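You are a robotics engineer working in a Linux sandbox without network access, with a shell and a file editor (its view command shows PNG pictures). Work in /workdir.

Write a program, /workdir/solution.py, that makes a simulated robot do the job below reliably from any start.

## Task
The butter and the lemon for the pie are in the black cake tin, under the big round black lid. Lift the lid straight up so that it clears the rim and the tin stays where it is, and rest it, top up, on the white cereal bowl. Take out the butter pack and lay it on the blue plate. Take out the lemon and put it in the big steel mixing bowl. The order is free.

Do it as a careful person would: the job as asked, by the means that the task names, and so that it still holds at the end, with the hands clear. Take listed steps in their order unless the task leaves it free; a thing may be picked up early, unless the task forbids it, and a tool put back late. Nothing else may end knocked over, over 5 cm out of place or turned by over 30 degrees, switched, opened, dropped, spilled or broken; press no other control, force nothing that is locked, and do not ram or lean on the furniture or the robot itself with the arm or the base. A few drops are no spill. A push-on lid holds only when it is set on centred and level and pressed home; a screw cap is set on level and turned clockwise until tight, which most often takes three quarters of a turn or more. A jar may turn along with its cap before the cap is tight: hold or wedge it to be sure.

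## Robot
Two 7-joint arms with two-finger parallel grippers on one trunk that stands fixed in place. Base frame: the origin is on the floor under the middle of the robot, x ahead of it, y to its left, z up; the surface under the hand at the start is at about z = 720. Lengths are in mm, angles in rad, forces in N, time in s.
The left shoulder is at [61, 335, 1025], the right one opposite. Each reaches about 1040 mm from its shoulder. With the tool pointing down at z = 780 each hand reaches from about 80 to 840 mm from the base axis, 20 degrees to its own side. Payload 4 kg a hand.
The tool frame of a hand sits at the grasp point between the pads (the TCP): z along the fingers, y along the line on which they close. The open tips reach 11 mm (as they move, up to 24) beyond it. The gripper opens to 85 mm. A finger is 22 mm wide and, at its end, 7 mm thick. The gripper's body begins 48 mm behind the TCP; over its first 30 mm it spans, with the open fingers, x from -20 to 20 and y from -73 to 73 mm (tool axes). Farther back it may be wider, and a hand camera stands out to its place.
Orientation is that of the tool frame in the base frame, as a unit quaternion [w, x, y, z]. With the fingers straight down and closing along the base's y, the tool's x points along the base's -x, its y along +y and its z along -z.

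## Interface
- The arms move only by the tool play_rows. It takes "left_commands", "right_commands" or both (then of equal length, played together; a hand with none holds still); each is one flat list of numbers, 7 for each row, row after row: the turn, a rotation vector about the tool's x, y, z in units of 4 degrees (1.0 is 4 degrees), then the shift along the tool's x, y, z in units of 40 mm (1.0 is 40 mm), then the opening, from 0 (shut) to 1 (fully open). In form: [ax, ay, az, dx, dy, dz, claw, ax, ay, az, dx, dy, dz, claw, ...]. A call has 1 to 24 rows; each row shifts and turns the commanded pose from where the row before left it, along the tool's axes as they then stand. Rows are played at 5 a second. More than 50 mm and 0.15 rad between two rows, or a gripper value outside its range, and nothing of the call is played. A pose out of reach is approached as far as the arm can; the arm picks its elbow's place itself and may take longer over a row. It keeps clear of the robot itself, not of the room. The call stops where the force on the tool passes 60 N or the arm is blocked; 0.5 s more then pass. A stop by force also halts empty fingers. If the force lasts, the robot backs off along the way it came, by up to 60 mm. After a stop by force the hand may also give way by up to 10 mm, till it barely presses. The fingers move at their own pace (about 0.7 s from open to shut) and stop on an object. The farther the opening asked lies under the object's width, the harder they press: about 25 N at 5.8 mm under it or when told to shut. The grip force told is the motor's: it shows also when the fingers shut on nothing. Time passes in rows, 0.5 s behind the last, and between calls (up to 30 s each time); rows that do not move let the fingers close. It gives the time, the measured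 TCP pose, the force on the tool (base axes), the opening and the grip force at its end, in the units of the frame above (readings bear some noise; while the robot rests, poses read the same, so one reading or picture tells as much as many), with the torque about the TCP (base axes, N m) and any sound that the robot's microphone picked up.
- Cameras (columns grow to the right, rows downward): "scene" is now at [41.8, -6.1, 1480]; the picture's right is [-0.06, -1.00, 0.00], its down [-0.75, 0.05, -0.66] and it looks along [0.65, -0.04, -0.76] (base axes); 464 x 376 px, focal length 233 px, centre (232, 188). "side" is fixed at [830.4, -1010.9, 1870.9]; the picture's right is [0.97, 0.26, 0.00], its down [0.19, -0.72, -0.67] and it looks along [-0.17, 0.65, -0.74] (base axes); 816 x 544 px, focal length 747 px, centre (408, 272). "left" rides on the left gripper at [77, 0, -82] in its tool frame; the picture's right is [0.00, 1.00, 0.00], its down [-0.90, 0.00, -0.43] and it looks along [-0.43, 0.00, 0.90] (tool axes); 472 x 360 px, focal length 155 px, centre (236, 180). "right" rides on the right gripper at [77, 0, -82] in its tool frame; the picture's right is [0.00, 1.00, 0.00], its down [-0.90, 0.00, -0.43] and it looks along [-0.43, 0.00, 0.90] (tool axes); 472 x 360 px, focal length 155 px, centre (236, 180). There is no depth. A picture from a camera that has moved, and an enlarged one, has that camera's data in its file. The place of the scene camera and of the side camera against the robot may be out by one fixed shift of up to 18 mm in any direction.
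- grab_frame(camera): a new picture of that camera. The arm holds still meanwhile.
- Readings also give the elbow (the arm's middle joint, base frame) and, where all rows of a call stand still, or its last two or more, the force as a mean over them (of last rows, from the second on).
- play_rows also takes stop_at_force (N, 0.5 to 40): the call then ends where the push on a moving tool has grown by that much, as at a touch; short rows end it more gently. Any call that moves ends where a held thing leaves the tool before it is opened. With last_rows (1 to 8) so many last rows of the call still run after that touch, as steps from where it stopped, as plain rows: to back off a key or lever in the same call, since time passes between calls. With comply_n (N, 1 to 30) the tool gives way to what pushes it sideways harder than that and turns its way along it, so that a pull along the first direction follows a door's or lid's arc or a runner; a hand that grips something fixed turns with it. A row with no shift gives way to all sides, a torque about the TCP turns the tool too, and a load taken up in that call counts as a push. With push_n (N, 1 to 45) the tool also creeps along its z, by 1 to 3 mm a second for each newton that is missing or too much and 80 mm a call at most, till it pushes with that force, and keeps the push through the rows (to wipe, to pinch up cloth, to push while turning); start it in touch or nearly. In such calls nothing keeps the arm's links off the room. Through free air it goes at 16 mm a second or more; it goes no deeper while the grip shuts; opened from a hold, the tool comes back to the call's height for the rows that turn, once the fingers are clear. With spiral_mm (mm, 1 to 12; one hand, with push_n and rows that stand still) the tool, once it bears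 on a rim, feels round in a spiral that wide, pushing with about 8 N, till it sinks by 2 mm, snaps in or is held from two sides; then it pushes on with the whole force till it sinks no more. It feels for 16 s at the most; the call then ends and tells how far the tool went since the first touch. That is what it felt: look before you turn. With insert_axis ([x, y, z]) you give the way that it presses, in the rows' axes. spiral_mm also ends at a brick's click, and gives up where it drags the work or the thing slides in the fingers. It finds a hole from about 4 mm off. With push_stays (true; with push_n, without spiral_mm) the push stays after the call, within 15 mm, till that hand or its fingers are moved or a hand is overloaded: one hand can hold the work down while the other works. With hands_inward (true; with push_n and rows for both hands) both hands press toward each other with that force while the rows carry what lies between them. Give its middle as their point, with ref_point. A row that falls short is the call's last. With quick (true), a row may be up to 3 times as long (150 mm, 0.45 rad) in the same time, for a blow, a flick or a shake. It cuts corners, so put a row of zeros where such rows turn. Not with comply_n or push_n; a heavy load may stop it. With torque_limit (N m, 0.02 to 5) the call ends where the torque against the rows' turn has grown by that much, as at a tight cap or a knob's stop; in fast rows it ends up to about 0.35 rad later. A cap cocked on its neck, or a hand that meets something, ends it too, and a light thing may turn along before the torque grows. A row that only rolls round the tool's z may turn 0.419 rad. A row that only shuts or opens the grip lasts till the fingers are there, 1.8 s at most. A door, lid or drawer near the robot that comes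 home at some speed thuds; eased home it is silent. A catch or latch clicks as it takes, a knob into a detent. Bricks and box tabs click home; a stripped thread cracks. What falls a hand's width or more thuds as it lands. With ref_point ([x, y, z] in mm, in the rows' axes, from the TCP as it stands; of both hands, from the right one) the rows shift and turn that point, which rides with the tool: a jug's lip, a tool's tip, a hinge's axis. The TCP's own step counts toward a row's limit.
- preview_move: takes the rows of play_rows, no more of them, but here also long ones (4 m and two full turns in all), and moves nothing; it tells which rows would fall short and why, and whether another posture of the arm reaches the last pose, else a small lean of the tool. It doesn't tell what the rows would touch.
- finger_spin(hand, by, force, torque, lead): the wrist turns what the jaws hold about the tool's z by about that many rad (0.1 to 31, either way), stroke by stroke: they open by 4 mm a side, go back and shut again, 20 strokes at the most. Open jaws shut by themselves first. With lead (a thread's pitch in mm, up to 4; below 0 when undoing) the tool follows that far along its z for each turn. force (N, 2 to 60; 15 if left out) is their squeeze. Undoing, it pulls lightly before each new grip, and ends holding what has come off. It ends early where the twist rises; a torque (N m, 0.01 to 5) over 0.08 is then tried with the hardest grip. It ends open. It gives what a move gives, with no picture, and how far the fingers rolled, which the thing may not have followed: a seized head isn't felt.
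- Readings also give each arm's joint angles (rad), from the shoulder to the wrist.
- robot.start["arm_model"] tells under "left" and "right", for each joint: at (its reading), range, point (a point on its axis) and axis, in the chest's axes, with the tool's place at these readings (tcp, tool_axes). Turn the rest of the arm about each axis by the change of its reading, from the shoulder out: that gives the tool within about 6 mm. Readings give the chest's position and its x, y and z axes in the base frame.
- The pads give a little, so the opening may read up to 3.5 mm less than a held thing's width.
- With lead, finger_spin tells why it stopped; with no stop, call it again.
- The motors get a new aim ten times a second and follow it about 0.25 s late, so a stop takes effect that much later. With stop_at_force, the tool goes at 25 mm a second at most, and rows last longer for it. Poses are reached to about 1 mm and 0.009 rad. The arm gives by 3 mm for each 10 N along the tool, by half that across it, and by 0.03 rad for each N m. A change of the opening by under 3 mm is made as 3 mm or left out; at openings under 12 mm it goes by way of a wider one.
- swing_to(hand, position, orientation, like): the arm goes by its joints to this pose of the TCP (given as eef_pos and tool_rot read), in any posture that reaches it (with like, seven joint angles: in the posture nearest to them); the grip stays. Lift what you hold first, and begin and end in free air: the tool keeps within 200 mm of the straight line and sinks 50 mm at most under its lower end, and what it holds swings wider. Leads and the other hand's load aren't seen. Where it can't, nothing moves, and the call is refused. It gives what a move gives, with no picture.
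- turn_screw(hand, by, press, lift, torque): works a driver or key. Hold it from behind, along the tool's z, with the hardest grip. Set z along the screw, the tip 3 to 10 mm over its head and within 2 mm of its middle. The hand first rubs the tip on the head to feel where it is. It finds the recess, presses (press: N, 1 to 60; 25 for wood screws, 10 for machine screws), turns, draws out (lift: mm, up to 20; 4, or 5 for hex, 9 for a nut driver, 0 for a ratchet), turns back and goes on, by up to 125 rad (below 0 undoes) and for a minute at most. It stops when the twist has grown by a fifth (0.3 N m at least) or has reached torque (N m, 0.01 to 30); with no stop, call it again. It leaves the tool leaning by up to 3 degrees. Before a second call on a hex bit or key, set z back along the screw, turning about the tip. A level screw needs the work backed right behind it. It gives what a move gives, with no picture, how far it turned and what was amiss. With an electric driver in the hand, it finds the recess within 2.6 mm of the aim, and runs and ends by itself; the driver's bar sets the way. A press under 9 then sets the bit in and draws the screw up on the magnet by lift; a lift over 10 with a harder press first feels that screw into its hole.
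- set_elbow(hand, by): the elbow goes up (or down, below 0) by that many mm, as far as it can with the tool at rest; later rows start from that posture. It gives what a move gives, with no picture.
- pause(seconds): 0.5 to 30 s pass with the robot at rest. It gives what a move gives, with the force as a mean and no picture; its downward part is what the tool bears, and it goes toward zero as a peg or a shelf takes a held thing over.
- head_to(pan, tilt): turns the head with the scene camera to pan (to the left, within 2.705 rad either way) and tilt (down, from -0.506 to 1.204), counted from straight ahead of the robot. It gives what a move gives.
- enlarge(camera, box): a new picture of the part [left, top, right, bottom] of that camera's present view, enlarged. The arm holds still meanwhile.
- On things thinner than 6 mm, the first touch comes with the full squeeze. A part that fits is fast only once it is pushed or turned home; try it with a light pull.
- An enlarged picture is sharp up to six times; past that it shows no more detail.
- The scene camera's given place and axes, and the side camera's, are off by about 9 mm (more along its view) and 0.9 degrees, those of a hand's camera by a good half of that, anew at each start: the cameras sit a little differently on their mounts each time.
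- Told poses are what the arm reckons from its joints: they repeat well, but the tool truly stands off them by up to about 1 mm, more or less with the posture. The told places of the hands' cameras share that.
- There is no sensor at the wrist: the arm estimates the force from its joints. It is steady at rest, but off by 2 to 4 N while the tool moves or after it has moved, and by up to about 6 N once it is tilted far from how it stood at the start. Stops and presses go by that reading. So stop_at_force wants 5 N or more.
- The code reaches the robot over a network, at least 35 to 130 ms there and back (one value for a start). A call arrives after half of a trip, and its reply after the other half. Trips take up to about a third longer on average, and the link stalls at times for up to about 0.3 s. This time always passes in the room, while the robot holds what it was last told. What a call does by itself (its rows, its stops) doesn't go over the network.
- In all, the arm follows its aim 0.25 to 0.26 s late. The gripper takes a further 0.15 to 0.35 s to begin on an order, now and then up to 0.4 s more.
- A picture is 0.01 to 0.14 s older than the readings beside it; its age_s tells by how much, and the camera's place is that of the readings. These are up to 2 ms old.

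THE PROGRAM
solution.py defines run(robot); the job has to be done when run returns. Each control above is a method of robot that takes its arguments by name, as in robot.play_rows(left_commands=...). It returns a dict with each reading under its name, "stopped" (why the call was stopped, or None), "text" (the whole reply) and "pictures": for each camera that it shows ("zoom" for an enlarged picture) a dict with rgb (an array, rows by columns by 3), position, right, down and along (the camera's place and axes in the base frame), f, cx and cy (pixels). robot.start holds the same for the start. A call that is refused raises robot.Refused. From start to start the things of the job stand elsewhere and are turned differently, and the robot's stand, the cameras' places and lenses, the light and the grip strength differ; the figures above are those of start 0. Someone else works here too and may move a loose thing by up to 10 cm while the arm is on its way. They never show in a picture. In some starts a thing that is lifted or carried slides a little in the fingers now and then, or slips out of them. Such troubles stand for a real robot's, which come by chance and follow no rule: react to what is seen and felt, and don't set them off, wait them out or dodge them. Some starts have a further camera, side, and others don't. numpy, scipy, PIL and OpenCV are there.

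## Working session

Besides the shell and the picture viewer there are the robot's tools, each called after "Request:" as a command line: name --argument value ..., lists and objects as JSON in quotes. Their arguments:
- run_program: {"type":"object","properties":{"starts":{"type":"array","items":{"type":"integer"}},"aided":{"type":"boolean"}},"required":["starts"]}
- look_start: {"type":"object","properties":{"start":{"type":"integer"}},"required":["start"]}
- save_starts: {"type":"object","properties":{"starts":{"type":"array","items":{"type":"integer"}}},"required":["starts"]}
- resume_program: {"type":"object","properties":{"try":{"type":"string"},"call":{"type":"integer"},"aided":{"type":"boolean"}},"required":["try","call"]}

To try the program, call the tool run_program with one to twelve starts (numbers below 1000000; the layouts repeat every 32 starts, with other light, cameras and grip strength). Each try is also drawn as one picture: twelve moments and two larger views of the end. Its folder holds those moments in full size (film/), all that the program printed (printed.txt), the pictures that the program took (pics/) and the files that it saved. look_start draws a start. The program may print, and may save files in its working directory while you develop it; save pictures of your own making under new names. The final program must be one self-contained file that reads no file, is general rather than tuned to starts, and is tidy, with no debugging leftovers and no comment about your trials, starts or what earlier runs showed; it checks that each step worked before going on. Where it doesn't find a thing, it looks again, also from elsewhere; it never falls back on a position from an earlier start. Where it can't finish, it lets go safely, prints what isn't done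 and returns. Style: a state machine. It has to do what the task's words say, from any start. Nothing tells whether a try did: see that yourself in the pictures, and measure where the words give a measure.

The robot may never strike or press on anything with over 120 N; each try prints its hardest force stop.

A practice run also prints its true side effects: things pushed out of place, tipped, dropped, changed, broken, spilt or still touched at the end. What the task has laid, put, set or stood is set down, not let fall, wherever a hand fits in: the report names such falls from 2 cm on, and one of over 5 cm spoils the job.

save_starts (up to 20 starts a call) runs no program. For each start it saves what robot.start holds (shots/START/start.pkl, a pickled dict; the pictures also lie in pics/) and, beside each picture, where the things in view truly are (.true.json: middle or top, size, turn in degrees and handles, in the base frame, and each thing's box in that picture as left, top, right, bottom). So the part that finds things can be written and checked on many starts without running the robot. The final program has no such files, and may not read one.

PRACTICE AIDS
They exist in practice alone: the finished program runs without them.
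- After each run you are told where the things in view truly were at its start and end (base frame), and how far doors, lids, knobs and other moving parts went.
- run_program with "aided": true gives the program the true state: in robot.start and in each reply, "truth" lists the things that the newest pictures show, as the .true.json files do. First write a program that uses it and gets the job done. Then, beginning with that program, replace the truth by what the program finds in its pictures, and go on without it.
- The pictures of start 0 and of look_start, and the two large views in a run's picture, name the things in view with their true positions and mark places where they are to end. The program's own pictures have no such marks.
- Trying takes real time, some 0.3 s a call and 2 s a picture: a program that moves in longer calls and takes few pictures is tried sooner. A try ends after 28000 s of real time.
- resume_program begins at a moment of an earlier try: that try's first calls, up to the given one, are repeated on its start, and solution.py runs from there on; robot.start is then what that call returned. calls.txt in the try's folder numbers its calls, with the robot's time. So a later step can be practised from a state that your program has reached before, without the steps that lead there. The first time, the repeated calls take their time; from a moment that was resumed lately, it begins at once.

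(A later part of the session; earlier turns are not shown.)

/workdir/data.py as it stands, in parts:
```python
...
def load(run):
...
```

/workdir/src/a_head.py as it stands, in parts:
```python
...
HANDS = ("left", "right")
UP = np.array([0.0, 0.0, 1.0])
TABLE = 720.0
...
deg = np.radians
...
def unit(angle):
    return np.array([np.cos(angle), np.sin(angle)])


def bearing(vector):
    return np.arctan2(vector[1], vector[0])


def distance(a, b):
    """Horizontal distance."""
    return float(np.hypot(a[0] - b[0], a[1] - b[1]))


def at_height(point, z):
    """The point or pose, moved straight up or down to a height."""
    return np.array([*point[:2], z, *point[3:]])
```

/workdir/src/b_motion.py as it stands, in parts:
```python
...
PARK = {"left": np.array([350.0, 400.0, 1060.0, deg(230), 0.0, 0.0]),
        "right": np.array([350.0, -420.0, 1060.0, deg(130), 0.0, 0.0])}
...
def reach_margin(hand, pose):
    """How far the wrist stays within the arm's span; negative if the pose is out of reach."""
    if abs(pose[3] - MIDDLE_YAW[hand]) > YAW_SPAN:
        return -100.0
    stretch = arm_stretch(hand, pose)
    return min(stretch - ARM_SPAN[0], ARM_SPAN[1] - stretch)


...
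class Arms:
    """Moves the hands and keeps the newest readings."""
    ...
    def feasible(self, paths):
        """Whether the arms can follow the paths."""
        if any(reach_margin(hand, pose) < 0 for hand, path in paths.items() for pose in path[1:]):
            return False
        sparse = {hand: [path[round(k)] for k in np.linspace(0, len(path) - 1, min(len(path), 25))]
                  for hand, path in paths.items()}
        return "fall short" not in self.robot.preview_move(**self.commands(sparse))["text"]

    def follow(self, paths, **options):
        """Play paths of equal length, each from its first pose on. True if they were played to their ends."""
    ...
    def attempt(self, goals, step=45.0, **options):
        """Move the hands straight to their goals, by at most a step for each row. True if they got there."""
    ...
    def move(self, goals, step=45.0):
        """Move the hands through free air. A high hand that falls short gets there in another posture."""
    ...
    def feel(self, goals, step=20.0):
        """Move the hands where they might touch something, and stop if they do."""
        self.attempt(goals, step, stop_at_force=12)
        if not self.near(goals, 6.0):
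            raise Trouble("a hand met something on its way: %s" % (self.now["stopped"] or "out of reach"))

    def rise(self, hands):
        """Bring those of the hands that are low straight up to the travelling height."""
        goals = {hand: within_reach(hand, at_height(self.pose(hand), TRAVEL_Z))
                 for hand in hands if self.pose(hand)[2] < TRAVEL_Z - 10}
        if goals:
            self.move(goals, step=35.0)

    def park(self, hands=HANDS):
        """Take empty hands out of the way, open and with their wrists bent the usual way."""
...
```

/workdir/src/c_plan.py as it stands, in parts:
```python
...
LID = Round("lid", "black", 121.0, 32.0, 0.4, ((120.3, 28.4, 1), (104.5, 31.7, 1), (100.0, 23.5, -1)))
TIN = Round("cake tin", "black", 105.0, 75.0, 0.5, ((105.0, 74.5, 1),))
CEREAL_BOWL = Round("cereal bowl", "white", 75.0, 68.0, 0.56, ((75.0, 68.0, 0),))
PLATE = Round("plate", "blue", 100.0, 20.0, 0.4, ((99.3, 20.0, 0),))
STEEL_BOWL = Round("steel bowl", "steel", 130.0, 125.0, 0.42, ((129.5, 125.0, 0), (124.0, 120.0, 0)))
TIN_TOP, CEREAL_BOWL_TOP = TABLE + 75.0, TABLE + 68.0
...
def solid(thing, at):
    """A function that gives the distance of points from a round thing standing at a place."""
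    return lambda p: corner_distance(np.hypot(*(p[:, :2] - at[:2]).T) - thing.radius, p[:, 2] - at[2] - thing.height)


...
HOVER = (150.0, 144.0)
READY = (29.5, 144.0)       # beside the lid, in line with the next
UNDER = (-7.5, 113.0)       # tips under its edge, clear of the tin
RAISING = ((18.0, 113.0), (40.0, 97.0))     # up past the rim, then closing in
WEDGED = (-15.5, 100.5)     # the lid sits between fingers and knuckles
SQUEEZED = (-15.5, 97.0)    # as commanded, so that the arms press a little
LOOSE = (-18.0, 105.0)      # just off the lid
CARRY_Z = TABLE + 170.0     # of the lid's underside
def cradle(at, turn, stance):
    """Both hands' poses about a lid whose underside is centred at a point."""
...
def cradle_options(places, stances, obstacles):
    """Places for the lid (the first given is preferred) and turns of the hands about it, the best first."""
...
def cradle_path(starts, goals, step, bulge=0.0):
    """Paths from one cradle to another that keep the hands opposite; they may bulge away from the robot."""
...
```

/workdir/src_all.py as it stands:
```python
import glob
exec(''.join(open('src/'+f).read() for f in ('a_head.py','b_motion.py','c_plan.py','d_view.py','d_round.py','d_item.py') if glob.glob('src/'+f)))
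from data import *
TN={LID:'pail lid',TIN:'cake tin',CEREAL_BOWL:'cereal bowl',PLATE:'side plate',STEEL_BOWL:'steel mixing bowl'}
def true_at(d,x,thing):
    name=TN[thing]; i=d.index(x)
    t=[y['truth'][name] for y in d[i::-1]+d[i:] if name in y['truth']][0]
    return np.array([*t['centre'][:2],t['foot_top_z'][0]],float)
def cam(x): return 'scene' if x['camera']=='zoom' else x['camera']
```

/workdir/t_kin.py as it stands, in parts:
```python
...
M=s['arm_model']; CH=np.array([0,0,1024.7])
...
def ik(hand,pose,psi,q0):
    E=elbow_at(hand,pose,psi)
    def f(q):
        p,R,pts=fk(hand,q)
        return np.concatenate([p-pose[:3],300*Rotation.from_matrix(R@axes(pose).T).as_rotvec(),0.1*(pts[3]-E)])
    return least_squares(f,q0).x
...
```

```bash
cd /workdir && cat > t_kin2.py <<'E'
from t_kin import *
def lay(k):
    t={}
    for f in glob.glob('shots/%d/pics/*.true.json'%k):
        for x in json.load(open(f))['things']: t[x['name']]=x
    return {th:np.array([*t[n]['centre'][:2],TABLE]) for th,n in TN.items() if n in t and th is not LID}|{TIN:np.array([*t['pail lid']['centre'][:2],TABLE])}
def plan(P):
    tin,bowl=P[TIN],P[CEREAL_BOWL]
    t0=cradle_options([at_height(tin,TIN_TOP)],[UNDER],[solid(t,a) for t,a in P.items() if t is not TIN])[0][1]
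    aside=np.array([*unit(bearing(bowl-tin)),0])
    places=[at_height(bowl,CEREAL_BOWL_TOP)+o*aside for o in (0,4,8,12,16)]
    opts=cradle_options(places,[WEDGED,LOOSE],[solid(t,a) for t,a in P.items() if t is not CEREAL_BOWL])
    return t0,opts
if __name__=='__main__':
  for k in range(32):
    P=lay(k); t0,opts=plan(P); at,t1=opts[0]
    turns=sorted({round(np.degrees(t)) for a,t in opts})
    print(k,P[TIN][:2],P[CEREAL_BOWL][:2],'take',round(np.degrees(t0)),'lay',round(np.degrees(t1)),'off',round(distance(at,P[CEREAL_BOWL])),'turns',turns[0],turns[-1],len(turns))
    for hand in HANDS:
        out=[]
        for pose in (cradle(at_height(P[TIN],TIN_TOP),t0,HOVER)[hand],cradle(at_height(P[TIN],TIN_TOP),t0,UNDER)[hand],cradle(at_height(at,CARRY_Z),t1,SQUEEZED)[hand],cradle(at,t1,READY)[hand]):
            o=''
            for psi in deg([0,35,70]):
                q=ik(hand,pose,psi,np.array(M[hand]['at'][:4]+[0,1.0,0]))
                if q[5]<0: q[4]+=np.pi;q[5]*=-1;q[6]+=np.pi
                q=(q+np.pi)%(2*np.pi)-np.pi
                o+='(%4.1f %3.1f %4.1f)'%tuple(q[4:])
            out.append(o)
        print('   ',hand[0],' | '.join(out))
E
python3 t_kin2.py
```

```text
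0 [500.  50.] [ 432. -266.] take 0 lay 0 off 0 turns -33 75 37
    l (-0.8 1.1  2.2)(-0.2 0.9  1.6)( 0.6 1.0  1.0) | (-1.1 0.8  2.6)(-0.2 0.5  1.8)( 0.9 0.7  0.9) | (-1.2 0.6  1.9)( 0.2 0.3  0.8)( 1.3 0.7 -0.1) | (-1.5 0.6  2.3)(-0.0 0.1  1.1)( 1.5 0.6 -0.2)
    r (-0.9 1.0  2.1)(-0.2 0.7  1.5)( 0.7 0.8  0.7) | (-1.2 0.8  2.5)(-0.3 0.4  1.7)( 1.1 0.6  0.6) | (-0.7 1.2  2.6)(-0.1 1.0  2.0)( 0.6 1.1  1.3) | (-0.6 1.1  2.7)(-0.0 0.9  2.1)( 0.6 1.1  1.5)
1 [500. 100.] [ 417. -190.] take 0 lay 3 off 0 turns -21 75 33
    l (-0.8 1.2  2.2)(-0.2 1.0  1.7)( 0.5 1.0  1.1) | (-1.0 0.9  2.6)(-0.2 0.6  1.9)( 0.8 0.8  1.0) | (-1.4 0.6  2.1)( 0.2 0.2  0.8)( 1.5 0.6 -0.3) | (-1.6 0.6  2.5)(-0.8 0.0  1.9)( 1.6 0.6 -0.4)
    r (-0.9 0.9  2.0)(-0.2 0.7  1.4)( 0.8 0.8  0.6) | (-1.3 0.7  2.4)(-0.3 0.3  1.6)( 1.1 0.6  0.4) | (-0.7 1.1  2.6)(-0.1 0.8  1.9)( 0.6 0.9  1.2) | (-0.7 1.0  2.7)(-0.1 0.8  2.0)( 0.7 1.0  1.3)
2 [350. 150.] [ 302. -238.] take 0 lay 0 off 0 turns -12 75 30
    l (-0.7 1.2  2.5)(-0.2 0.9  1.9)( 0.4 1.0  1.2) | (-1.0 0.8  3.0)(-0.1 0.4  2.1)( 1.0 0.7  0.9) | (-1.7 0.5  2.3)( 1.8 0.1 -1.0)( 1.7 0.7 -0.8) | (-2.0 0.6  2.8)( 2.9 0.2 -2.0)( 2.0 0.7 -0.9)
    r (-1.2 0.7  2.1)(-0.1 0.3  1.1)( 1.1 0.7 -0.1) | (-1.9 0.6  2.9)(-2.9 0.2 -2.2)( 2.0 0.6 -0.6) | (-0.6 1.0  2.8)(-0.1 0.8  2.1)( 0.6 0.9  1.3) | (-0.6 0.9  2.9)( 0.1 0.8  2.1)( 0.7 1.0  1.4)
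3 [350. 150.] [ 286. -202.] take 0 lay 0 off 0 turns 0 75 16
    l (-0.7 1.2  2.5)(-0.2 0.9  1.9)( 0.4 1.0  1.2) | (-1.0 0.8  3.0)(-0.1 0.4  2.1)( 1.0 0.7  0.9) | (-1.8 0.5  2.4)( 2.3 0.1 -1.5)( 1.8 0.7 -0.8) | (-2.1 0.6  2.9)( 3.0 0.3 -2.1)( 2.1 0.7 -1.0)
    r (-1.2 0.7  2.1)(-0.1 0.3  1.1)( 1.1 0.7 -0.1) | (-1.9 0.6  2.9)(-2.9 0.2 -2.2)( 2.0 0.6 -0.6) | (-0.7 1.0  2.8)(-0.1 0.7  2.0)( 0.6 0.8  1.2) | (-0.7 0.9  3.0)( 0.0 0.6  2.1)( 0.7 0.9  1.3)
4 [500. 150.] [ 438. -210.] take 0 lay 0 off 0 turns -27 75 35
    l (-0.7 1.3  2.3)(-0.1 1.0  1.8)( 0.5 1.1  1.2) | (-0.9 0.9  2.6)(-0.1 0.7  1.9)( 0.7 0.8  1.2) | (-1.2 0.6  2.0)( 0.0 0.3  1.0)( 1.3 0.6 -0.0) | (-1.4 0.6  2.4)(-0.2 0.2  1.4)( 1.4 0.6 -0.1)
    r (-0.9 0.9  1.9)(-0.1 0.6  1.2)( 0.8 0.8  0.5) | (-1.3 0.7  2.3)(-0.3 0.3  1.5)( 1.2 0.6  0.3) | (-0.7 1.1  2.5)(-0.1 0.8  1.9)( 0.6 1.0  1.2) | (-0.7 1.0  2.7)(-0.1 0.8  2.0)( 0.7 1.0  1.3)
5 [350. 150.] [ 465. -139.] take 0 lay 0 off 0 turns -27 63 31
    l (-0.7 1.2  2.5)(-0.2 0.9  1.9)( 0.4 1.0  1.2) | (-1.0 0.8  3.0)(-0.1 0.4  2.1)( 1.0 0.7  0.9) | (-1.2 0.7  2.1)(-0.1 0.4  1.3)( 1.1 0.6  0.2) | (-1.3 0.7  2.4)(-0.3 0.3  1.6)( 1.2 0.6  0.2)
    r (-1.2 0.7  2.1)(-0.1 0.3  1.1)( 1.1 0.7 -0.1) | (-1.9 0.6  2.9)(-2.9 0.2 -2.2)( 2.0 0.6 -0.6) | (-0.8 1.0  2.4)(-0.2 0.7  1.8)( 0.7 0.9  1.0) | (-0.8 1.0  2.6)(-0.1 0.7  1.9)( 0.7 0.9  1.2)
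6 [500. 100.] [ 493. -261.] take 0 lay 0 off 0 turns -36 51 30
    l (-0.8 1.2  2.2)(-0.2 1.0  1.7)( 0.5 1.0  1.1) | (-1.0 0.9  2.6)(-0.2 0.6  1.9)( 0.8 0.8  1.0) | (-1.1 0.7  1.8)( 0.0 0.4  1.0)( 1.1 0.7  0.2) | (-1.2 0.7  2.1)(-0.1 0.3  1.2)( 1.2 0.6  0.2)
    r (-0.9 0.9  2.0)(-0.2 0.7  1.4)( 0.8 0.8  0.6) | (-1.3 0.7  2.4)(-0.3 0.3  1.6)( 1.1 0.6  0.4) | (-0.7 1.2  2.5)(-0.1 1.0  1.9)( 0.5 1.1  1.4) | (-0.6 1.2  2.6)(-0.0 1.0  2.0)( 0.6 1.1  1.5)
7 [500.  50.] [ 567. -342.] take 0 lay 0 off 0 turns -18 21 14
    l (-0.8 1.1  2.2)(-0.2 0.9  1.6)( 0.6 1.0  1.0) | (-1.1 0.8  2.6)(-0.2 0.5  1.8)( 0.9 0.7  0.9) | (-0.8 0.8  1.4)( 0.0 0.7  1.0)( 0.9 0.8  0.5) | (-1.0 0.7  1.7)(-0.0 0.5  1.1)( 0.9 0.7  0.5)
    r (-0.9 1.0  2.1)(-0.2 0.7  1.5)( 0.7 0.8  0.7) | (-1.2 0.8  2.5)(-0.3 0.4  1.7)( 1.1 0.6  0.6) | (-0.6 1.4  2.4)(-0.1 1.3  2.0)( 0.5 1.4  1.6) | (-0.6 1.4  2.4)(-0.0 1.3  2.1)( 0.6 1.4  1.7)
8 [500. 100.] [ 437. -223.] take 0 lay 0 off 0 turns -30 75 36
    l (-0.8 1.2  2.2)(-0.2 1.0  1.7)( 0.5 1.0  1.1) | (-1.0 0.9  2.6)(-0.2 0.6  1.9)( 0.8 0.8  1.0) | (-1.2 0.6  2.0)( 0.1 0.3  0.9)( 1.3 0.6 -0.1) | (-1.4 0.6  2.4)(-0.2 0.2  1.3)( 1.4 0.6 -0.1)
    r (-0.9 0.9  2.0)(-0.2 0.7  1.4)( 0.8 0.8  0.6) | (-1.3 0.7  2.4)(-0.3 0.3  1.6)( 1.1 0.6  0.4) | (-0.7 1.1  2.5)(-0.1 0.9  1.9)( 0.6 1.0  1.2) | (-0.7 1.1  2.7)(-0.0 0.8  2.0)( 0.6 1.0  1.4)
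9 [550. 100.] [ 574. -143.] take 0 lay 6 off 12 turns 3 9 3
    l (-0.7 1.2  2.2)(-0.2 1.0  1.7)( 0.5 1.1  1.1) | (-0.9 1.0  2.4)(-0.2 0.7  1.8)( 0.7 0.8  1.1) | (-1.0 0.8  1.9)(-0.1 0.5  1.1)( 1.0 0.7  0.4) | (-1.2 0.7  2.1)(-0.2 0.4  1.4)( 1.1 0.6  0.4)
    r (-0.9 1.0  1.9)(-0.1 0.8  1.4)( 0.7 0.9  0.7) | (-1.1 0.8  2.3)(-0.2 0.4  1.6)( 1.0 0.6  0.6) | (-0.7 1.3  2.3)(-0.1 1.1  1.8)( 0.5 1.2  1.3) | (-0.7 1.2  2.4)(-0.1 1.1  1.9)( 0.6 1.2  1.5)
10 [500. 100.] [ 728. -134.] take 0 lay 0 off 0 turns -6 6 5
    l (-0.8 1.2  2.2)(-0.2 1.0  1.7)( 0.5 1.0  1.1) | (-1.0 0.9  2.6)(-0.2 0.6  1.9)( 0.8 0.8  1.0) | (-0.8 1.2  1.6)(-0.1 1.1  1.4)( 0.6 1.2  1.1) | (-0.8 1.2  1.7)(-0.1 1.0  1.5)( 0.6 1.1  1.2)
    r (-0.9 0.9  2.0)(-0.2 0.7  1.4)( 0.8 0.8  0.6) | (-1.3 0.7  2.4)(-0.3 0.3  1.6)( 1.1 0.6  0.4) | (-0.7 1.4  1.9)(-0.1 1.3  1.7)( 0.5 1.4  1.4) | (-0.7 1.4  2.0)(-0.1 1.3  1.8)( 0.5 1.4  1.5)
11 [450. 100.] [ 428. -129.] take 0 lay 63 off 0 turns 54 75 8
    l (-0.8 1.2  2.3)(-0.2 0.9  1.7)( 0.5 1.0  1.0) | (-1.1 0.8  2.7)(-0.2 0.5  1.9)( 0.9 0.7  0.9) | ( 1.7 0.5 -2.4)( 1.8 1.1 -2.3)( 1.9 1.6 -2.1) | ( 2.0 0.6 -2.9)( 1.9 1.1 -2.6)( 2.0 1.7 -2.4)
    r (-1.0 0.9  2.0)(-0.2 0.6  1.3)( 0.8 0.7  0.4) | (-1.4 0.7  2.6)(-0.5 0.2  1.8)( 1.4 0.5  0.1) | (-0.4 1.7  2.6)( 0.1 1.7  2.3)( 0.6 1.8  2.0) | (-0.4 1.8  2.7)( 0.1 1.7  2.4)( 0.6 1.8  2.1)
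12 [550. 150.] [ 491. -233.] take 0 lay 0 off 0 turns -24 54 27
    l (-0.7 1.3  2.2)(-0.1 1.1  1.8)( 0.5 1.2  1.2) | (-0.8 1.0  2.5)(-0.1 0.8  1.9)( 0.7 0.9  1.2) | (-1.1 0.7  1.9)(-0.0 0.4  1.0)( 1.1 0.7  0.2) | (-1.3 0.7  2.2)(-0.1 0.3  1.3)( 1.2 0.6  0.2)
    r (-0.9 1.0  1.8)(-0.1 0.7  1.3)( 0.7 0.9  0.6) | (-1.2 0.8  2.2)(-0.2 0.4  1.5)( 1.0 0.6  0.6) | (-0.7 1.2  2.5)(-0.1 1.0  1.9)( 0.6 1.1  1.3) | (-0.7 1.1  2.6)(-0.1 0.9  2.0)( 0.6 1.1  1.4)
13 [500. 150.] [ 445. -198.] take 0 lay 0 off 0 turns -27 75 35
    l (-0.7 1.3  2.3)(-0.1 1.0  1.8)( 0.5 1.1  1.2) | (-0.9 0.9  2.6)(-0.1 0.7  1.9)( 0.7 0.8  1.2) | (-1.2 0.6  2.0)(-0.0 0.3  1.0)( 1.2 0.6  0.0) | (-1.4 0.6  2.4)(-0.3 0.2  1.4)( 1.4 0.6 -0.0)
    r (-0.9 0.9  1.9)(-0.1 0.6  1.2)( 0.8 0.8  0.5) | (-1.3 0.7  2.3)(-0.3 0.3  1.5)( 1.2 0.6  0.3) | (-0.8 1.1  2.5)(-0.1 0.8  1.9)( 0.6 0.9  1.2) | (-0.7 1.0  2.6)(-0.1 0.8  2.0)( 0.7 1.0  1.3)
14 [500. 100.] [ 622. -239.] take 0 lay 0 off 0 turns -18 18 13
    l (-0.8 1.2  2.2)(-0.2 1.0  1.7)( 0.5 1.0  1.1) | (-1.0 0.9  2.6)(-0.2 0.6  1.9)( 0.8 0.8  1.0) | (-0.9 0.9  1.6)(-0.1 0.8  1.2)( 0.8 0.9  0.7) | (-0.9 0.9  1.8)(-0.1 0.7  1.3)( 0.8 0.8  0.8)
    r (-0.9 0.9  2.0)(-0.2 0.7  1.4)( 0.8 0.8  0.6) | (-1.3 0.7  2.4)(-0.3 0.3  1.6)( 1.1 0.6  0.4) | (-0.7 1.4  2.2)(-0.1 1.2  1.8)( 0.5 1.3  1.4) | (-0.7 1.3  2.3)(-0.1 1.2  1.9)( 0.5 1.3  1.5)
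15 [500. 100.] [ 447. -161.] take 0 lay 33 off 0 turns -24 51 26
    l (-0.8 1.2  2.2)(-0.2 1.0  1.7)( 0.5 1.0  1.1) | (-1.0 0.9  2.6)(-0.2 0.6  1.9)( 0.8 0.8  1.0) | (-2.7 0.3  2.8)( 2.2 0.5 -1.8)( 2.0 1.0 -1.4) | (-2.9 0.6  3.1)( 2.6 0.7 -2.2)( 2.2 1.1 -1.6)
    r (-0.9 0.9  2.0)(-0.2 0.7  1.4)( 0.8 0.8  0.6) | (-1.3 0.7  2.4)(-0.3 0.3  1.6)( 1.1 0.6  0.4) | (-0.5 1.4  2.5)(-0.0 1.3  2.1)( 0.5 1.4  1.6) | (-0.5 1.4  2.6)( 0.0 1.3  2.2)( 0.6 1.4  1.8)
16 [500. 100.] [ 536. -270.] take 0 lay 0 off 0 turns -30 36 23
    l (-0.8 1.2  2.2)(-0.2 1.0  1.7)( 0.5 1.0  1.1) | (-1.0 0.9  2.6)(-0.2 0.6  1.9)( 0.8 0.8  1.0) | (-1.0 0.8  1.7)(-0.0 0.5  1.0)( 1.0 0.7  0.4) | (-1.1 0.7  2.0)(-0.1 0.4  1.2)( 1.1 0.6  0.4)
    r (-0.9 0.9  2.0)(-0.2 0.7  1.4)( 0.8 0.8  0.6) | (-1.3 0.7  2.4)(-0.3 0.3  1.6)( 1.1 0.6  0.4) | (-0.7 1.3  2.4)(-0.1 1.1  1.9)( 0.5 1.2  1.4) | (-0.6 1.3  2.5)(-0.0 1.1  2.0)( 0.6 1.2  1.5)
17 [500. 100.] [ 474. -219.] take 0 lay 0 off 0 turns -33 60 32
    l (-0.8 1.2  2.2)(-0.2 1.0  1.7)( 0.5 1.0  1.1) | (-1.0 0.9  2.6)(-0.2 0.6  1.9)( 0.8 0.8  1.0) | (-1.1 0.7  1.9)(-0.0 0.4  1.0)( 1.2 0.7  0.1) | (-1.3 0.7  2.2)(-0.2 0.3  1.3)( 1.3 0.6  0.1)
    r (-0.9 0.9  2.0)(-0.2 0.7  1.4)( 0.8 0.8  0.6) | (-1.3 0.7  2.4)(-0.3 0.3  1.6)( 1.1 0.6  0.4) | (-0.7 1.1  2.5)(-0.1 0.9  1.9)( 0.6 1.0  1.3) | (-0.7 1.1  2.6)(-0.1 0.9  2.0)( 0.6 1.0  1.4)
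18 [350. 150.] [ 325. -214.] take 0 lay 0 off 0 turns -9 75 26
    l (-0.7 1.2  2.5)(-0.2 0.9  1.9)( 0.4 1.0  1.2) | (-1.0 0.8  3.0)(-0.1 0.4  2.1)( 1.0 0.7  0.9) | (-1.6 0.5  2.3)( 1.5 0.1 -0.6)( 1.7 0.7 -0.6) | (-1.9 0.6  2.8)( 3.0 0.2 -2.0)( 1.9 0.6 -0.8)
    r (-1.2 0.7  2.1)(-0.1 0.3  1.1)( 1.1 0.7 -0.1) | (-1.9 0.6  2.9)(-2.9 0.2 -2.2)( 2.0 0.6 -0.6) | (-0.7 1.0  2.7)(-0.1 0.7  2.0)( 0.6 0.9  1.2) | (-0.7 0.9  2.9)( 0.0 0.7  2.1)( 0.7 0.9  1.3)
19 [500. 100.] [ 425. -262.] take 0 lay 0 off 0 turns -33 75 37
    l (-0.8 1.2  2.2)(-0.2 1.0  1.7)( 0.5 1.0  1.1) | (-1.0 0.9  2.6)(-0.2 0.6  1.9)( 0.8 0.8  1.0) | (-1.2 0.6  1.9)( 0.2 0.3  0.8)( 1.3 0.7 -0.1) | (-1.5 0.6  2.3)(-0.0 0.1  1.1)( 1.5 0.6 -0.2)
    r (-0.9 0.9  2.0)(-0.2 0.7  1.4)( 0.8 0.8  0.6) | (-1.3 0.7  2.4)(-0.3 0.3  1.6)( 1.1 0.6  0.4) | (-0.7 1.1  2.6)(-0.1 0.9  2.0)( 0.6 1.1  1.3) | (-0.6 1.1  2.7)(-0.0 0.9  2.1)( 0.6 1.1  1.5)
20 [500. 100.] [ 463. -166.] take 0 lay 33 off 0 turns -27 66 32
    l (-0.8 1.2  2.2)(-0.2 1.0  1.7)( 0.5 1.0  1.1) | (-1.0 0.9  2.6)(-0.2 0.6  1.9)( 0.8 0.8  1.0) | (-2.6 0.3  2.7)( 2.1 0.5 -1.8)( 2.0 1.0 -1.4) | (-2.8 0.5  3.0)( 2.6 0.6 -2.1)( 2.2 1.1 -1.6)
    r (-0.9 0.9  2.0)(-0.2 0.7  1.4)( 0.8 0.8  0.6) | (-1.3 0.7  2.4)(-0.3 0.3  1.6)( 1.1 0.6  0.4) | (-0.5 1.5  2.5)(-0.0 1.3  2.1)( 0.5 1.4  1.7) | (-0.5 1.5  2.6)( 0.0 1.4  2.2)( 0.6 1.5  1.8)
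21 [500. 100.] [ 451. -259.] take 0 lay 0 off 0 turns -36 72 37
    l (-0.8 1.2  2.2)(-0.2 1.0  1.7)( 0.5 1.0  1.1) | (-1.0 0.9  2.6)(-0.2 0.6  1.9)( 0.8 0.8  1.0) | (-1.2 0.6  1.9)( 0.1 0.3  0.9)( 1.2 0.7 -0.0) | (-1.4 0.6  2.2)(-0.1 0.2  1.2)( 1.4 0.6 -0.1)
    r (-0.9 0.9  2.0)(-0.2 0.7  1.4)( 0.8 0.8  0.6) | (-1.3 0.7  2.4)(-0.3 0.3  1.6)( 1.1 0.6  0.4) | (-0.7 1.2  2.5)(-0.1 1.0  2.0)( 0.6 1.1  1.3) | (-0.6 1.1  2.6)(-0.0 0.9  2.1)( 0.6 1.1  1.5)
22 [550. 100.] [ 562. -275.] take 0 lay 0 off 0 turns -24 30 19
    l (-0.7 1.2  2.2)(-0.2 1.0  1.7)( 0.5 1.1  1.1) | (-0.9 1.0  2.4)(-0.2 0.7  1.8)( 0.7 0.8  1.1) | (-0.9 0.8  1.6)(-0.0 0.6  1.1)( 0.9 0.8  0.5) | (-1.1 0.7  1.9)(-0.1 0.5  1.2)( 1.0 0.7  0.5)
    r (-0.9 1.0  1.9)(-0.1 0.8  1.4)( 0.7 0.9  0.7) | (-1.1 0.8  2.3)(-0.2 0.4  1.6)( 1.0 0.6  0.6) | (-0.7 1.3  2.3)(-0.1 1.1  1.9)( 0.5 1.2  1.4) | (-0.6 1.3  2.4)(-0.1 1.2  2.0)( 0.6 1.3  1.6)
23 [550. 100.] [ 694. -282.] take 0 lay 0 off 0 turns -3 3 3
    l (-0.7 1.2  2.2)(-0.2 1.0  1.7)( 0.5 1.1  1.1) | (-0.9 1.0  2.4)(-0.2 0.7  1.8)( 0.7 0.8  1.1) | (-0.8 1.2  1.3)(-0.1 1.1  1.2)( 0.6 1.1  1.0) | (-0.8 1.0  1.5)(-0.1 0.9  1.3)( 0.6 1.0  1.0)
    r (-0.9 1.0  1.9)(-0.1 0.8  1.4)( 0.7 0.9  0.7) | (-1.1 0.8  2.3)(-0.2 0.4  1.6)( 1.0 0.6  0.6) | (-0.7 1.6  2.1)(-0.1 1.5  1.8)( 0.5 1.5  1.6) | (-0.7 1.6  2.1)(-0.1 1.5  1.9)( 0.5 1.6  1.7)
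24 [450.  50.] [ 408. -176.] take 0 lay 54 off 0 turns 39 75 13
    l (-0.8 1.1  2.3)(-0.2 0.8  1.7)( 0.6 0.9  0.9) | (-1.2 0.8  2.7)(-0.3 0.4  1.9)( 1.0 0.6  0.7) | ( 1.9 0.4 -2.4)( 1.8 1.0 -2.2)( 1.9 1.5 -2.0) | ( 2.3 0.5 -2.9)( 2.0 1.1 -2.5)( 2.0 1.6 -2.2)
    r (-0.9 1.0  2.1)(-0.2 0.6  1.5)( 0.7 0.8  0.6) | (-1.4 0.7  2.7)(-0.4 0.2  1.9)( 1.3 0.5  0.3) | (-0.4 1.6  2.7)( 0.1 1.5  2.3)( 0.5 1.6  1.9) | (-0.4 1.6  2.7)( 0.1 1.6  2.4)( 0.6 1.7  2.0)
25 [450.  50.] [ 607. -342.] take 0 lay 0 off 0 turns -12 12 9
    l (-0.8 1.1  2.3)(-0.2 0.8  1.7)( 0.6 0.9  0.9) | (-1.2 0.8  2.7)(-0.3 0.4  1.9)( 1.0 0.6  0.7) | (-0.8 0.9  1.4)(-0.0 0.8  1.0)( 0.8 0.9  0.7) | (-0.9 0.8  1.6)(-0.1 0.7  1.1)( 0.8 0.8  0.7)
    r (-0.9 1.0  2.1)(-0.2 0.6  1.5)( 0.7 0.8  0.6) | (-1.4 0.7  2.7)(-0.4 0.2  1.9)( 1.3 0.5  0.3) | (-0.6 1.5  2.3)(-0.1 1.4  1.9)( 0.5 1.4  1.6) | (-0.6 1.5  2.3)(-0.0 1.4  2.0)( 0.5 1.5  1.7)
26 [500. 100.] [ 449. -171.] take 0 lay 27 off 0 turns -24 72 33
    l (-0.8 1.2  2.2)(-0.2 1.0  1.7)( 0.5 1.0  1.1) | (-1.0 0.9  2.6)(-0.2 0.6  1.9)( 0.8 0.8  1.0) | (-2.2 0.3  2.5)( 2.2 0.4 -1.7)( 2.0 0.9 -1.2) | (-2.6 0.5  3.0)( 2.7 0.5 -2.1)( 2.2 1.0 -1.4)
    r (-0.9 0.9  2.0)(-0.2 0.7  1.4)( 0.8 0.8  0.6) | (-1.3 0.7  2.4)(-0.3 0.3  1.6)( 1.1 0.6  0.4) | (-0.6 1.4  2.5)(-0.0 1.2  2.1)( 0.5 1.3  1.6) | (-0.5 1.4  2.6)( 0.0 1.2  2.1)( 0.6 1.4  1.7)
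27 [500. 100.] [ 591. -225.] take 0 lay 0 off 0 turns -24 27 18
    l (-0.8 1.2  2.2)(-0.2 1.0  1.7)( 0.5 1.0  1.1) | (-1.0 0.9  2.6)(-0.2 0.6  1.9)( 0.8 0.8  1.0) | (-0.9 0.9  1.7)(-0.1 0.7  1.2)( 0.8 0.8  0.6) | (-1.0 0.8  1.9)(-0.1 0.6  1.3)( 0.9 0.7  0.7)
    r (-0.9 0.9  2.0)(-0.2 0.7  1.4)( 0.8 0.8  0.6) | (-1.3 0.7  2.4)(-0.3 0.3  1.6)( 1.1 0.6  0.4) | (-0.7 1.3  2.3)(-0.1 1.1  1.8)( 0.5 1.2  1.4) | (-0.7 1.3  2.4)(-0.1 1.1  1.9)( 0.6 1.2  1.5)
28 [500.  50.] [ 666. -232.] take 0 lay 0 off 0 turns -12 12 9
    l (-0.8 1.1  2.2)(-0.2 0.9  1.6)( 0.6 1.0  1.0) | (-1.1 0.8  2.6)(-0.2 0.5  1.8)( 0.9 0.7  0.9) | (-0.8 1.0  1.5)(-0.1 0.9  1.2)( 0.7 1.0  0.9) | (-0.9 1.0  1.7)(-0.1 0.8  1.3)( 0.7 0.9  0.9)
    r (-0.9 1.0  2.1)(-0.2 0.7  1.5)( 0.7 0.8  0.7) | (-1.2 0.8  2.5)(-0.3 0.4  1.7)( 1.1 0.6  0.6) | (-0.7 1.4  2.1)(-0.1 1.3  1.8)( 0.5 1.3  1.5) | (-0.7 1.4  2.2)(-0.1 1.3  1.9)( 0.5 1.4  1.6)
29 [450. 150.] [ 403. -222.] take 0 lay 0 off 0 turns -24 75 34
    l (-0.7 1.2  2.4)(-0.2 1.0  1.8)( 0.5 1.1  1.2) | (-0.9 0.9  2.7)(-0.1 0.6  2.0)( 0.8 0.8  1.1) | (-1.3 0.6  2.1)( 0.2 0.2  0.8)( 1.4 0.6 -0.2) | (-1.6 0.6  2.5)(-0.3 0.1  1.4)( 1.6 0.6 -0.3)
    r (-1.0 0.8  2.0)(-0.1 0.5  1.2)( 0.9 0.7  0.3) | (-1.5 0.7  2.5)(-0.5 0.1  1.7)( 1.4 0.5  0.0) | (-0.7 1.1  2.6)(-0.1 0.8  2.0)( 0.6 1.0  1.2) | (-0.7 1.0  2.7)(-0.0 0.8  2.1)( 0.7 1.0  1.4)
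30 [500. 150.] [ 521. -196.] take 0 lay 0 off 0 turns -36 45 28
    l (-0.7 1.3  2.3)(-0.1 1.0  1.8)( 0.5 1.1  1.2) | (-0.9 0.9  2.6)(-0.1 0.7  1.9)( 0.7 0.8  1.2) | (-1.0 0.8  1.9)(-0.1 0.5  1.2)( 1.0 0.7  0.4) | (-1.2 0.7  2.2)(-0.2 0.4  1.4)( 1.1 0.6  0.4)
    r (-0.9 0.9  1.9)(-0.1 0.6  1.2)( 0.8 0.8  0.5) | (-1.3 0.7  2.3)(-0.3 0.3  1.5)( 1.2 0.6  0.3) | (-0.7 1.2  2.4)(-0.1 0.9  1.8)( 0.6 1.0  1.2) | (-0.7 1.1  2.5)(-0.1 0.9  1.9)( 0.6 1.0  1.4)
31 [550. 150.] [559. -99.] take 0 lay 3 off 8 turns -15 39 13
    l (-0.7 1.3  2.2)(-0.1 1.1  1.8)( 0.5 1.2  1.2) | (-0.8 1.0  2.5)(-0.1 0.8  1.9)( 0.7 0.9  1.2) | (-1.0 0.8  2.0)(-0.1 0.5  1.3)( 0.9 0.7  0.5) | (-1.1 0.8  2.2)(-0.2 0.5  1.5)( 1.0 0.7  0.6)
    r (-0.9 1.0  1.8)(-0.1 0.7  1.3)( 0.7 0.9  0.6) | (-1.2 0.8  2.2)(-0.2 0.4  1.5)( 1.0 0.6  0.6) | (-0.8 1.1  2.2)(-0.1 0.9  1.7)( 0.6 1.0  1.2) | (-0.8 1.1  2.4)(-0.1 0.9  1.9)( 0.6 1.0  1.3)
```

```bash
cd /workdir && cat > src/x_elbow.py <<'E'

def run(robot):
    arms = Arms(robot)
    def say(tag):
        print(tag, *[(h[0], np.round(arms.now[h + "_joint angles"], 2).tolist(), np.round(arms.now[h + "_elbow"]).tolist()) for h in HANDS])
    arms.park(); say("park")
    r = robot.grab_frame(camera="scene")
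    T = {t["name"]: t for t in robot.start["truth"] + r["truth"]}
    P = {th: np.array([*T[n]["centre"][:2], TABLE]) for th, n in {TIN: "pail lid", CEREAL_BOWL: "cereal bowl", PLATE: "side plate", STEEL_BOWL: "steel mixing bowl"}.items()}
    tin, bowl = P[TIN], P[CEREAL_BOWL]
    at = at_height(tin, TIN_TOP)
    arms.move(cradle(at, 0, HOVER)); say("hover")
    for h in HANDS:
        arms.now = robot.set_elbow(hand=h, by=1200 - arms.now[h + "_elbow"][2]); print(arms.now["text"][:150].replace("\n", " "))
    say("elbow")
    for st in (READY, UNDER):
        arms.feel(cradle(at, 0, st)); say("stance")
    def carry(at, turn, stance, step, **o):
        ok = arms.follow(cradle_path(arms.aim, cradle(at, turn, stance), step), **o); say("carry %s" % ok)
    for st in RAISING: carry(at, 0, st, 6.0)
    carry(at_height(at, CARRY_Z), 0, SQUEEZED, 15.0)
    aside = np.array([*unit(bearing(bowl - tin)), 0])
    places = [at_height(bowl, CEREAL_BOWL_TOP) + o * aside for o in (0, 4, 8, 12, 16)]
    opts = cradle_options(places, [WEDGED, LOOSE], [solid(t, a) for t, a in P.items() if t is not CEREAL_BOWL])
    good = None
    for (at, turn), bulge in itertools.product(opts[:3], (0.0, 60.0, 120.0)):
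        paths = cradle_path(arms.aim, cradle(at_height(at, CARRY_Z), turn, SQUEEZED), 30.0, bulge)
        model = min(reach_margin(h, p) for h in paths for p in paths[h])
        ok = arms.feasible({hand: path + [cradle(at, turn, READY)[hand]] for hand, path in paths.items()})
        print("  option", round(np.degrees(turn)), bulge, round(model), ok)
        if ok and not good: good = at, turn, paths
    at, turn, paths = good
    print(arms.follow(paths)); say("over")
    carry(at + 12 * UP, turn, SQUEEZED, 20.0)
    carry(at - 2 * UP, turn, SQUEEZED, 4.0)
    carry(at, turn, LOOSE, 4.0)
    carry(at, turn, READY, 14.0)
    arms.rise(HANDS); say("risen")
    print(arms.attempt(PARK)); say("parked")
    arms.park(); say("parked")
E
cat src/a_head.py src/b_motion.py src/c_plan.py src/x_elbow.py > solution.py
```

```text
(no output)
```

Request:
run_program --starts '[3,11,15]' --aided true

```text
start 3: the program ran to its end; ended at 49 s after 23 calls; force stops 0; side effects: none; picture: runs/035_start3/film.png
truly, at the start (base frame, mm): pail lid middle [350.0, 150.0, 811.0], turned -90.0 degrees; cereal bowl middle [286.0, -202.0, 754.0], turned -164.0 degrees; side plate middle [598.0, 295.0, 730.0], turned 18.0 degrees; steel mixing bowl middle [860.0, -116.0, 782.0], turned -162.0 degrees; cake tin middle [350.0, 150.0, 757.0], turned -90.0 degrees
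truly, at the end (base frame, mm): pail lid middle [287.0, -201.0, 804.0], turned -91.0 degrees; cereal bowl middle [286.0, -202.0, 754.0], turned -164.0 degrees; butter pack middle [350.0, 190.0, 744.0], turned 0.0 degrees; side plate middle [598.0, 295.0, 730.0], turned 18.0 degrees; lemon middle [347.0, 96.0, 752.0]; steel mixing bowl middle [860.0, -116.0, 782.0], turned -162.0 degrees; cake tin middle [350.0, 150.0, 757.0], turned -90.0 degrees
e: [-0.4, 0.6, 0.0] left_ft_torque: [0.05,
elbow ('l', [-1.38, 1.11, -1.7, 2.11, 0.52, 1.02, 1.06], [117.0, 700.0, 1217.0]) ('r', [1.42, 0.94, 1.7, 2.19, -1.48, 1.79, 2.32], [123.0, 8.0, 1267.0])
stance ('l', [-1.31, 1.27, -1.38, 2.21, 0.79, 0.79, 1.08], [153.0, 719.0, 1156.0]) ('r', [1.27, 1.13, 1.37, 2.31, -1.75, 1.72, 2.57], [182.0, 33.0, 1199.0])
stance ('l', [-1.19, 1.27, -1.24, 2.26, 0.91, 0.61, 0.98], [199.0, 706.0, 1154.0]) ('r', [1.32, 1.22, 1.27, 2.27, -1.9, 1.68, 2.52], [168.0, 52.0, 1166.0])
carry True ('l', [-1.22, 1.25, -1.33, 2.26, 0.86, 0.68, 0.96], [188.0, 707.0, 1163.0]) ('r', [1.34, 1.16, 1.33, 2.27, -1.84, 1.68, 2.48], [159.0, 45.0, 1188.0])
carry True ('l', [-1.2, 1.21, -1.38, 2.26, 0.81, 0.68, 0.93], [193.0, 698.0, 1180.0]) ('r', [1.39, 1.1, 1.37, 2.23, -1.8, 1.65, 2.4], [140.0, 40.0, 1208.0])
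carry True ('l', [-1.23, 1.16, -1.5, 2.24, 0.7, 0.76, 0.94], [176.0, 696.0, 1197.0]) ('r', [1.43, 1.02, 1.46, 2.21, -1.7, 1.64, 2.33], [123.0, 27.0, 1239.0])
  option 0 0.0 -13 False
  option 0 60.0 15 True
  option 0 120.0 15 True
  option 3 0.0 -8 False
  option 3 60.0 26 True
  option 3 120.0 26 True
  option 0 0.0 -13 False
  option 0 60.0 16 True
  option 0 120.0 16 True
True
over ('l', [0.23, 0.64, -0.78, 2.21, 0.57, -0.1, 0.21], [302.0, 281.0, 1366.0]) ('r', [-0.14, 0.49, 0.68, 2.38, -0.83, 1.16, 3.07], [258.0, -365.0, 1394.0])
carry True ('l', [0.46, 0.82, -0.45, 2.26, 0.51, -0.41, 0.34], [336.0, 199.0, 1314.0]) ('r', [-0.75, 0.75, -0.13, 2.4, -0.86, 0.63, 3.06], [265.0, -528.0, 1334.0])
carry True ('l', [0.48, 0.85, -0.42, 2.26, 0.51, -0.44, 0.36], [342.0, 190.0, 1304.0]) ('r', [-0.87, 0.82, -0.29, 2.4, -0.77, 0.5, 2.97], [252.0, -567.0, 1315.0])
carry True ('l', [0.48, 0.85, -0.42, 2.27, 0.51, -0.45, 0.36], [343.0, 191.0, 1304.0]) ('r', [-0.95, 0.84, -0.38, 2.39, -0.64, 0.46, 2.84], [237.0, -587.0, 1307.0])
carry True ('l', [0.29, 0.72, -0.54, 2.35, 0.61, -0.35, 0.3], [325.0, 258.0, 1344.0]) ('r', [-1.06, 0.68, -0.4, 2.3, -0.43, 0.71, 2.65], [183.0, -564.0, 1353.0])
risen ('l', [-0.13, 0.6, -1.13, 2.25, 0.68, 0.09, 0.13], [289.0, 368.0, 1376.0]) ('r', [-1.12, 0.38, -0.44, 2.22, -0.43, 1.07, 2.53], [121.0, -470.0, 1417.0])
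True
parked ('l', [-1.22, 0.88, -2.08, 1.81, 0.76, 1.78, 1.4], [156.0, 635.0, 1298.0]) ('r', [-0.91, 0.02, -0.61, 1.8, 0.01, 1.33, 2.57], [58.0, -338.0, 1446.0])
parked ('l', [-1.22, 0.88, -2.08, 1.81, 0.76, 1.78, 1.4], [156.0, 635.0, 1298.0]) ('r', [-0.91, 0.02, -0.61, 1.8, 0.01, 1.33, 2.57], [58.0, -338.0, 1446.0])

start 11: the program ran to its end; ended at 65 s after 29 calls; force stops 0; side effects: none; picture: runs/035_start11/film.png
truly, at the start (base frame, mm): pail lid middle [450.0, 100.0, 811.0], turned -90.0 degrees; cereal bowl middle [428.0, -129.0, 754.0], turned 142.0 degrees; side plate middle [710.0, 150.0, 730.0], turned -90.0 degrees; steel mixing bowl middle [806.0, -142.0, 782.0], turned -30.0 degrees; cake tin middle [450.0, 100.0, 757.0], turned -90.0 degrees
truly, at the end (base frame, mm): pail lid middle [430.0, -129.0, 804.0], turned -28.0 degrees; cereal bowl middle [428.0, -129.0, 754.0], turned 142.0 degrees; butter pack middle [450.0, 140.0, 744.0], turned 0.0 degrees; side plate middle [710.0, 150.0, 730.0], turned -90.0 degrees; lemon middle [447.0, 46.0, 752.0]; steel mixing bowl middle [806.0, -142.0, 782.0], turned -30.0 degrees; cake tin middle [450.0, 100.0, 757.0], turned -90.0 degrees
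eft_ft_torque: [0.28, 0.
elbow ('l', [-1.07, 1.14, -1.61, 1.88, 0.6, 1.02, 0.96], [233.0, 668.0, 1206.0]) ('r', [-0.57, 1.16, -1.63, 1.9, 0.94, 0.82, 0.34], [376.0, -547.0, 1200.0])
stance ('l', [-1.03, 1.31, -1.38, 1.97, 0.8, 0.81, 0.99], [261.0, 682.0, 1139.0]) ('r', [-0.52, 1.29, -1.36, 1.99, 1.2, 0.59, 0.28], [403.0, -541.0, 1149.0])
stance ('l', [-0.94, 1.33, -1.28, 2.0, 0.89, 0.67, 0.91], [294.0, 664.0, 1129.0]) ('r', [-0.42, 1.32, -1.26, 1.97, 1.33, 0.5, 0.17], [426.0, -506.0, 1136.0])
carry True ('l', [-0.95, 1.3, -1.33, 2.0, 0.84, 0.71, 0.91], [286.0, 664.0, 1145.0]) ('r', [-0.44, 1.28, -1.31, 1.97, 1.26, 0.54, 0.2], [420.0, -509.0, 1150.0])
carry True ('l', [-0.93, 1.26, -1.37, 2.0, 0.82, 0.72, 0.87], [289.0, 657.0, 1158.0]) ('r', [-0.42, 1.25, -1.35, 1.95, 1.21, 0.56, 0.19], [419.0, -501.0, 1163.0])
carry True ('l', [-0.95, 1.21, -1.46, 1.98, 0.74, 0.79, 0.87], [278.0, 655.0, 1180.0]) ('r', [-0.44, 1.22, -1.45, 1.92, 1.13, 0.66, 0.22], [412.0, -505.0, 1175.0])
  option 63 0.0 -28 False
  option 63 60.0 14 True
  option 63 120.0 42 True
  option 66 0.0 -30 False
  option 66 60.0 13 True
  option 66 120.0 37 True
  option 60 0.0 -24 False
  option 60 60.0 15 True
  option 60 120.0 40 True
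True
over ('l', [1.75, 0.56, 0.66, 2.2, -1.26, -0.14, 0.51], [27.0, 105.0, 1379.0]) ('r', [-0.3, 1.43, -1.53, 0.99, 0.76, 1.87, 1.87], [453.0, -466.0, 1090.0])
carry True ('l', [1.41, 0.76, 0.2, 2.23, -0.85, -0.48, 0.05], [113.0, 45.0, 1330.0]) ('r', [-0.32, 1.55, -1.47, 1.02, 0.85, 1.76, 1.92], [456.0, -471.0, 1039.0])
carry True ('l', [1.38, 0.79, 0.17, 2.23, -0.82, -0.52, 0.01], [121.0, 36.0, 1319.0]) ('r', [-0.31, 1.57, -1.46, 1.02, 0.86, 1.74, 1.94], [457.0, -470.0, 1033.0])
carry True ('l', [1.39, 0.8, 0.16, 2.24, -0.82, -0.53, 0.0], [120.0, 35.0, 1319.0]) ('r', [-0.3, 1.57, -1.45, 1.0, 0.86, 1.75, 1.96], [458.0, -467.0, 1032.0])
carry True ('l', [1.54, 0.64, 0.25, 2.32, -1.0, -0.46, 0.13], [73.0, 78.0, 1361.0]) ('r', [-0.25, 1.5, -1.45, 0.79, 0.83, 1.9, 2.05], [463.0, -445.0, 1059.0])
risen ('l', [1.74, 0.36, 0.47, 2.24, -1.81, -0.36, 1.06], [41.0, 181.0, 1418.0]) ('r', [-0.22, 1.35, -1.44, 0.7, 0.71, 2.03, 2.02], [457.0, -430.0, 1124.0])
False
parked ('l', [2.53, -1.23, 0.6, 2.12, -2.27, -2.05, 3.06], [388.0, 551.0, 1168.0]) ('r', [-0.99, 0.84, -1.68, 1.64, 0.66, 1.68, 1.65], [220.0, -595.0, 1310.0])
parked ('l', [-0.21, -0.02, 0.04, 1.83, -0.0, 1.33, 2.52], [53.0, 334.0, 1446.0]) ('r', [-1.39, 0.74, -1.96, 1.8, 0.68, 1.65, 1.65], [96.0, -606.0, 1341.0])

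start 15: the program ran to its end; ended at 48 s after 26 calls; force stops 0; side effects: none; picture: runs/035_start15/film.png
truly, at the start (base frame, mm): pail lid middle [500.0, 100.0, 811.0], turned -90.0 degrees; cereal bowl middle [447.0, -161.0, 754.0], turned -117.0 degrees; side plate middle [754.0, 209.0, 730.0], turned 4.0 degrees; steel mixing bowl middle [765.0, -200.0, 782.0], turned -109.0 degrees; cake tin middle [500.0, 100.0, 757.0], turned -90.0 degrees
truly, at the end (base frame, mm): pail lid middle [448.0, -161.0, 804.0], turned -57.0 degrees; cereal bowl middle [447.0, -161.0, 754.0], turned -117.0 degrees; butter pack middle [500.0, 140.0, 744.0], turned 0.0 degrees; side plate middle [754.0, 209.0, 730.0], turned 4.0 degrees; lemon middle [497.0, 46.0, 752.0]; steel mixing bowl middle [765.0, -200.0, 782.0], turned -109.0 degrees
ft_ft_torque: [-0.12,
elbow ('l', [-0.97, 1.16, -1.55, 1.72, 0.58, 1.06, 1.03], [266.0, 652.0, 1201.0]) ('r', [-0.53, 1.17, -1.57, 1.73, 0.85, 0.87, 0.51], [386.0, -535.0, 1196.0])
stance ('l', [-0.94, 1.33, -1.37, 1.8, 0.76, 0.88, 1.05], [291.0, 666.0, 1132.0]) ('r', [-0.5, 1.32, -1.35, 1.82, 1.04, 0.65, 0.5], [411.0, -534.0, 1137.0])
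stance ('l', [-0.87, 1.36, -1.29, 1.83, 0.83, 0.77, 1.0], [317.0, 650.0, 1117.0]) ('r', [-0.41, 1.35, -1.27, 1.8, 1.12, 0.57, 0.43], [431.0, -502.0, 1124.0])
carry True ('l', [-0.88, 1.33, -1.33, 1.82, 0.78, 0.8, 1.0], [312.0, 650.0, 1133.0]) ('r', [-0.42, 1.31, -1.31, 1.8, 1.07, 0.61, 0.44], [426.0, -505.0, 1139.0])
carry True ('l', [-0.86, 1.29, -1.36, 1.83, 0.75, 0.81, 0.97], [314.0, 642.0, 1148.0]) ('r', [-0.4, 1.28, -1.34, 1.78, 1.04, 0.63, 0.42], [426.0, -494.0, 1153.0])
carry True ('l', [-0.87, 1.24, -1.44, 1.81, 0.71, 0.88, 0.95], [306.0, 641.0, 1168.0]) ('r', [-0.41, 1.23, -1.42, 1.76, 0.99, 0.7, 0.42], [418.0, -497.0, 1170.0])
  option 33 0.0 49 True
  option 33 60.0 63 True
  option 33 120.0 63 True
  option 0 0.0 134 True
  option 0 60.0 136 True
  option 0 120.0 136 True
  option -3 0.0 121 True
  option -3 60.0 122 True
  option -3 120.0 122 True
True
over ('l', [0.65, 0.5, -0.22, 2.22, 0.09, -0.27, 0.09], [224.0, 213.0, 1394.0]) ('r', [-0.71, 1.46, -1.64, 1.39, 0.78, 1.56, 1.43], [368.0, -612.0, 1078.0])
carry True ('l', [0.72, 0.76, -0.13, 2.26, 0.1, -0.56, 0.11], [281.0, 145.0, 1331.0]) ('r', [-0.72, 1.59, -1.55, 1.42, 0.89, 1.47, 1.49], [369.0, -616.0, 1024.0])
carry True ('l', [0.72, 0.8, -0.12, 2.26, 0.1, -0.59, 0.11], [289.0, 136.0, 1320.0]) ('r', [-0.72, 1.61, -1.53, 1.42, 0.91, 1.45, 1.5], [368.0, -616.0, 1016.0])
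carry True ('l', [0.72, 0.8, -0.12, 2.26, 0.1, -0.6, 0.12], [290.0, 136.0, 1319.0]) ('r', [-0.72, 1.61, -1.53, 1.41, 0.91, 1.46, 1.51], [369.0, -616.0, 1016.0])
carry True ('l', [0.67, 0.63, -0.15, 2.38, 0.12, -0.56, 0.1], [257.0, 180.0, 1365.0]) ('r', [-0.72, 1.54, -1.58, 1.29, 0.85, 1.59, 1.57], [367.0, -617.0, 1044.0])
risen ('l', [0.52, 0.32, -0.32, 2.29, 0.2, -0.15, -0.01], [177.0, 270.0, 1425.0]) ('r', [-0.7, 1.39, -1.66, 1.22, 0.73, 1.71, 1.52], [366.0, -607.0, 1108.0])
True
parked ('l', [-1.37, 0.69, -1.94, 1.81, 0.64, 1.61, 1.63], [99.0, 592.0, 1352.0]) ('r', [-1.29, 0.86, -2.05, 1.79, 0.75, 1.77, 1.5], [134.0, -637.0, 1303.0])
parked ('l', [-1.37, 0.69, -1.94, 1.81, 0.64, 1.61, 1.63], [99.0, 592.0, 1352.0]) ('r', [-1.29, 0.86, -2.05, 1.79, 0.75, 1.77, 1.5], [134.0, -637.0, 1303.0])
```

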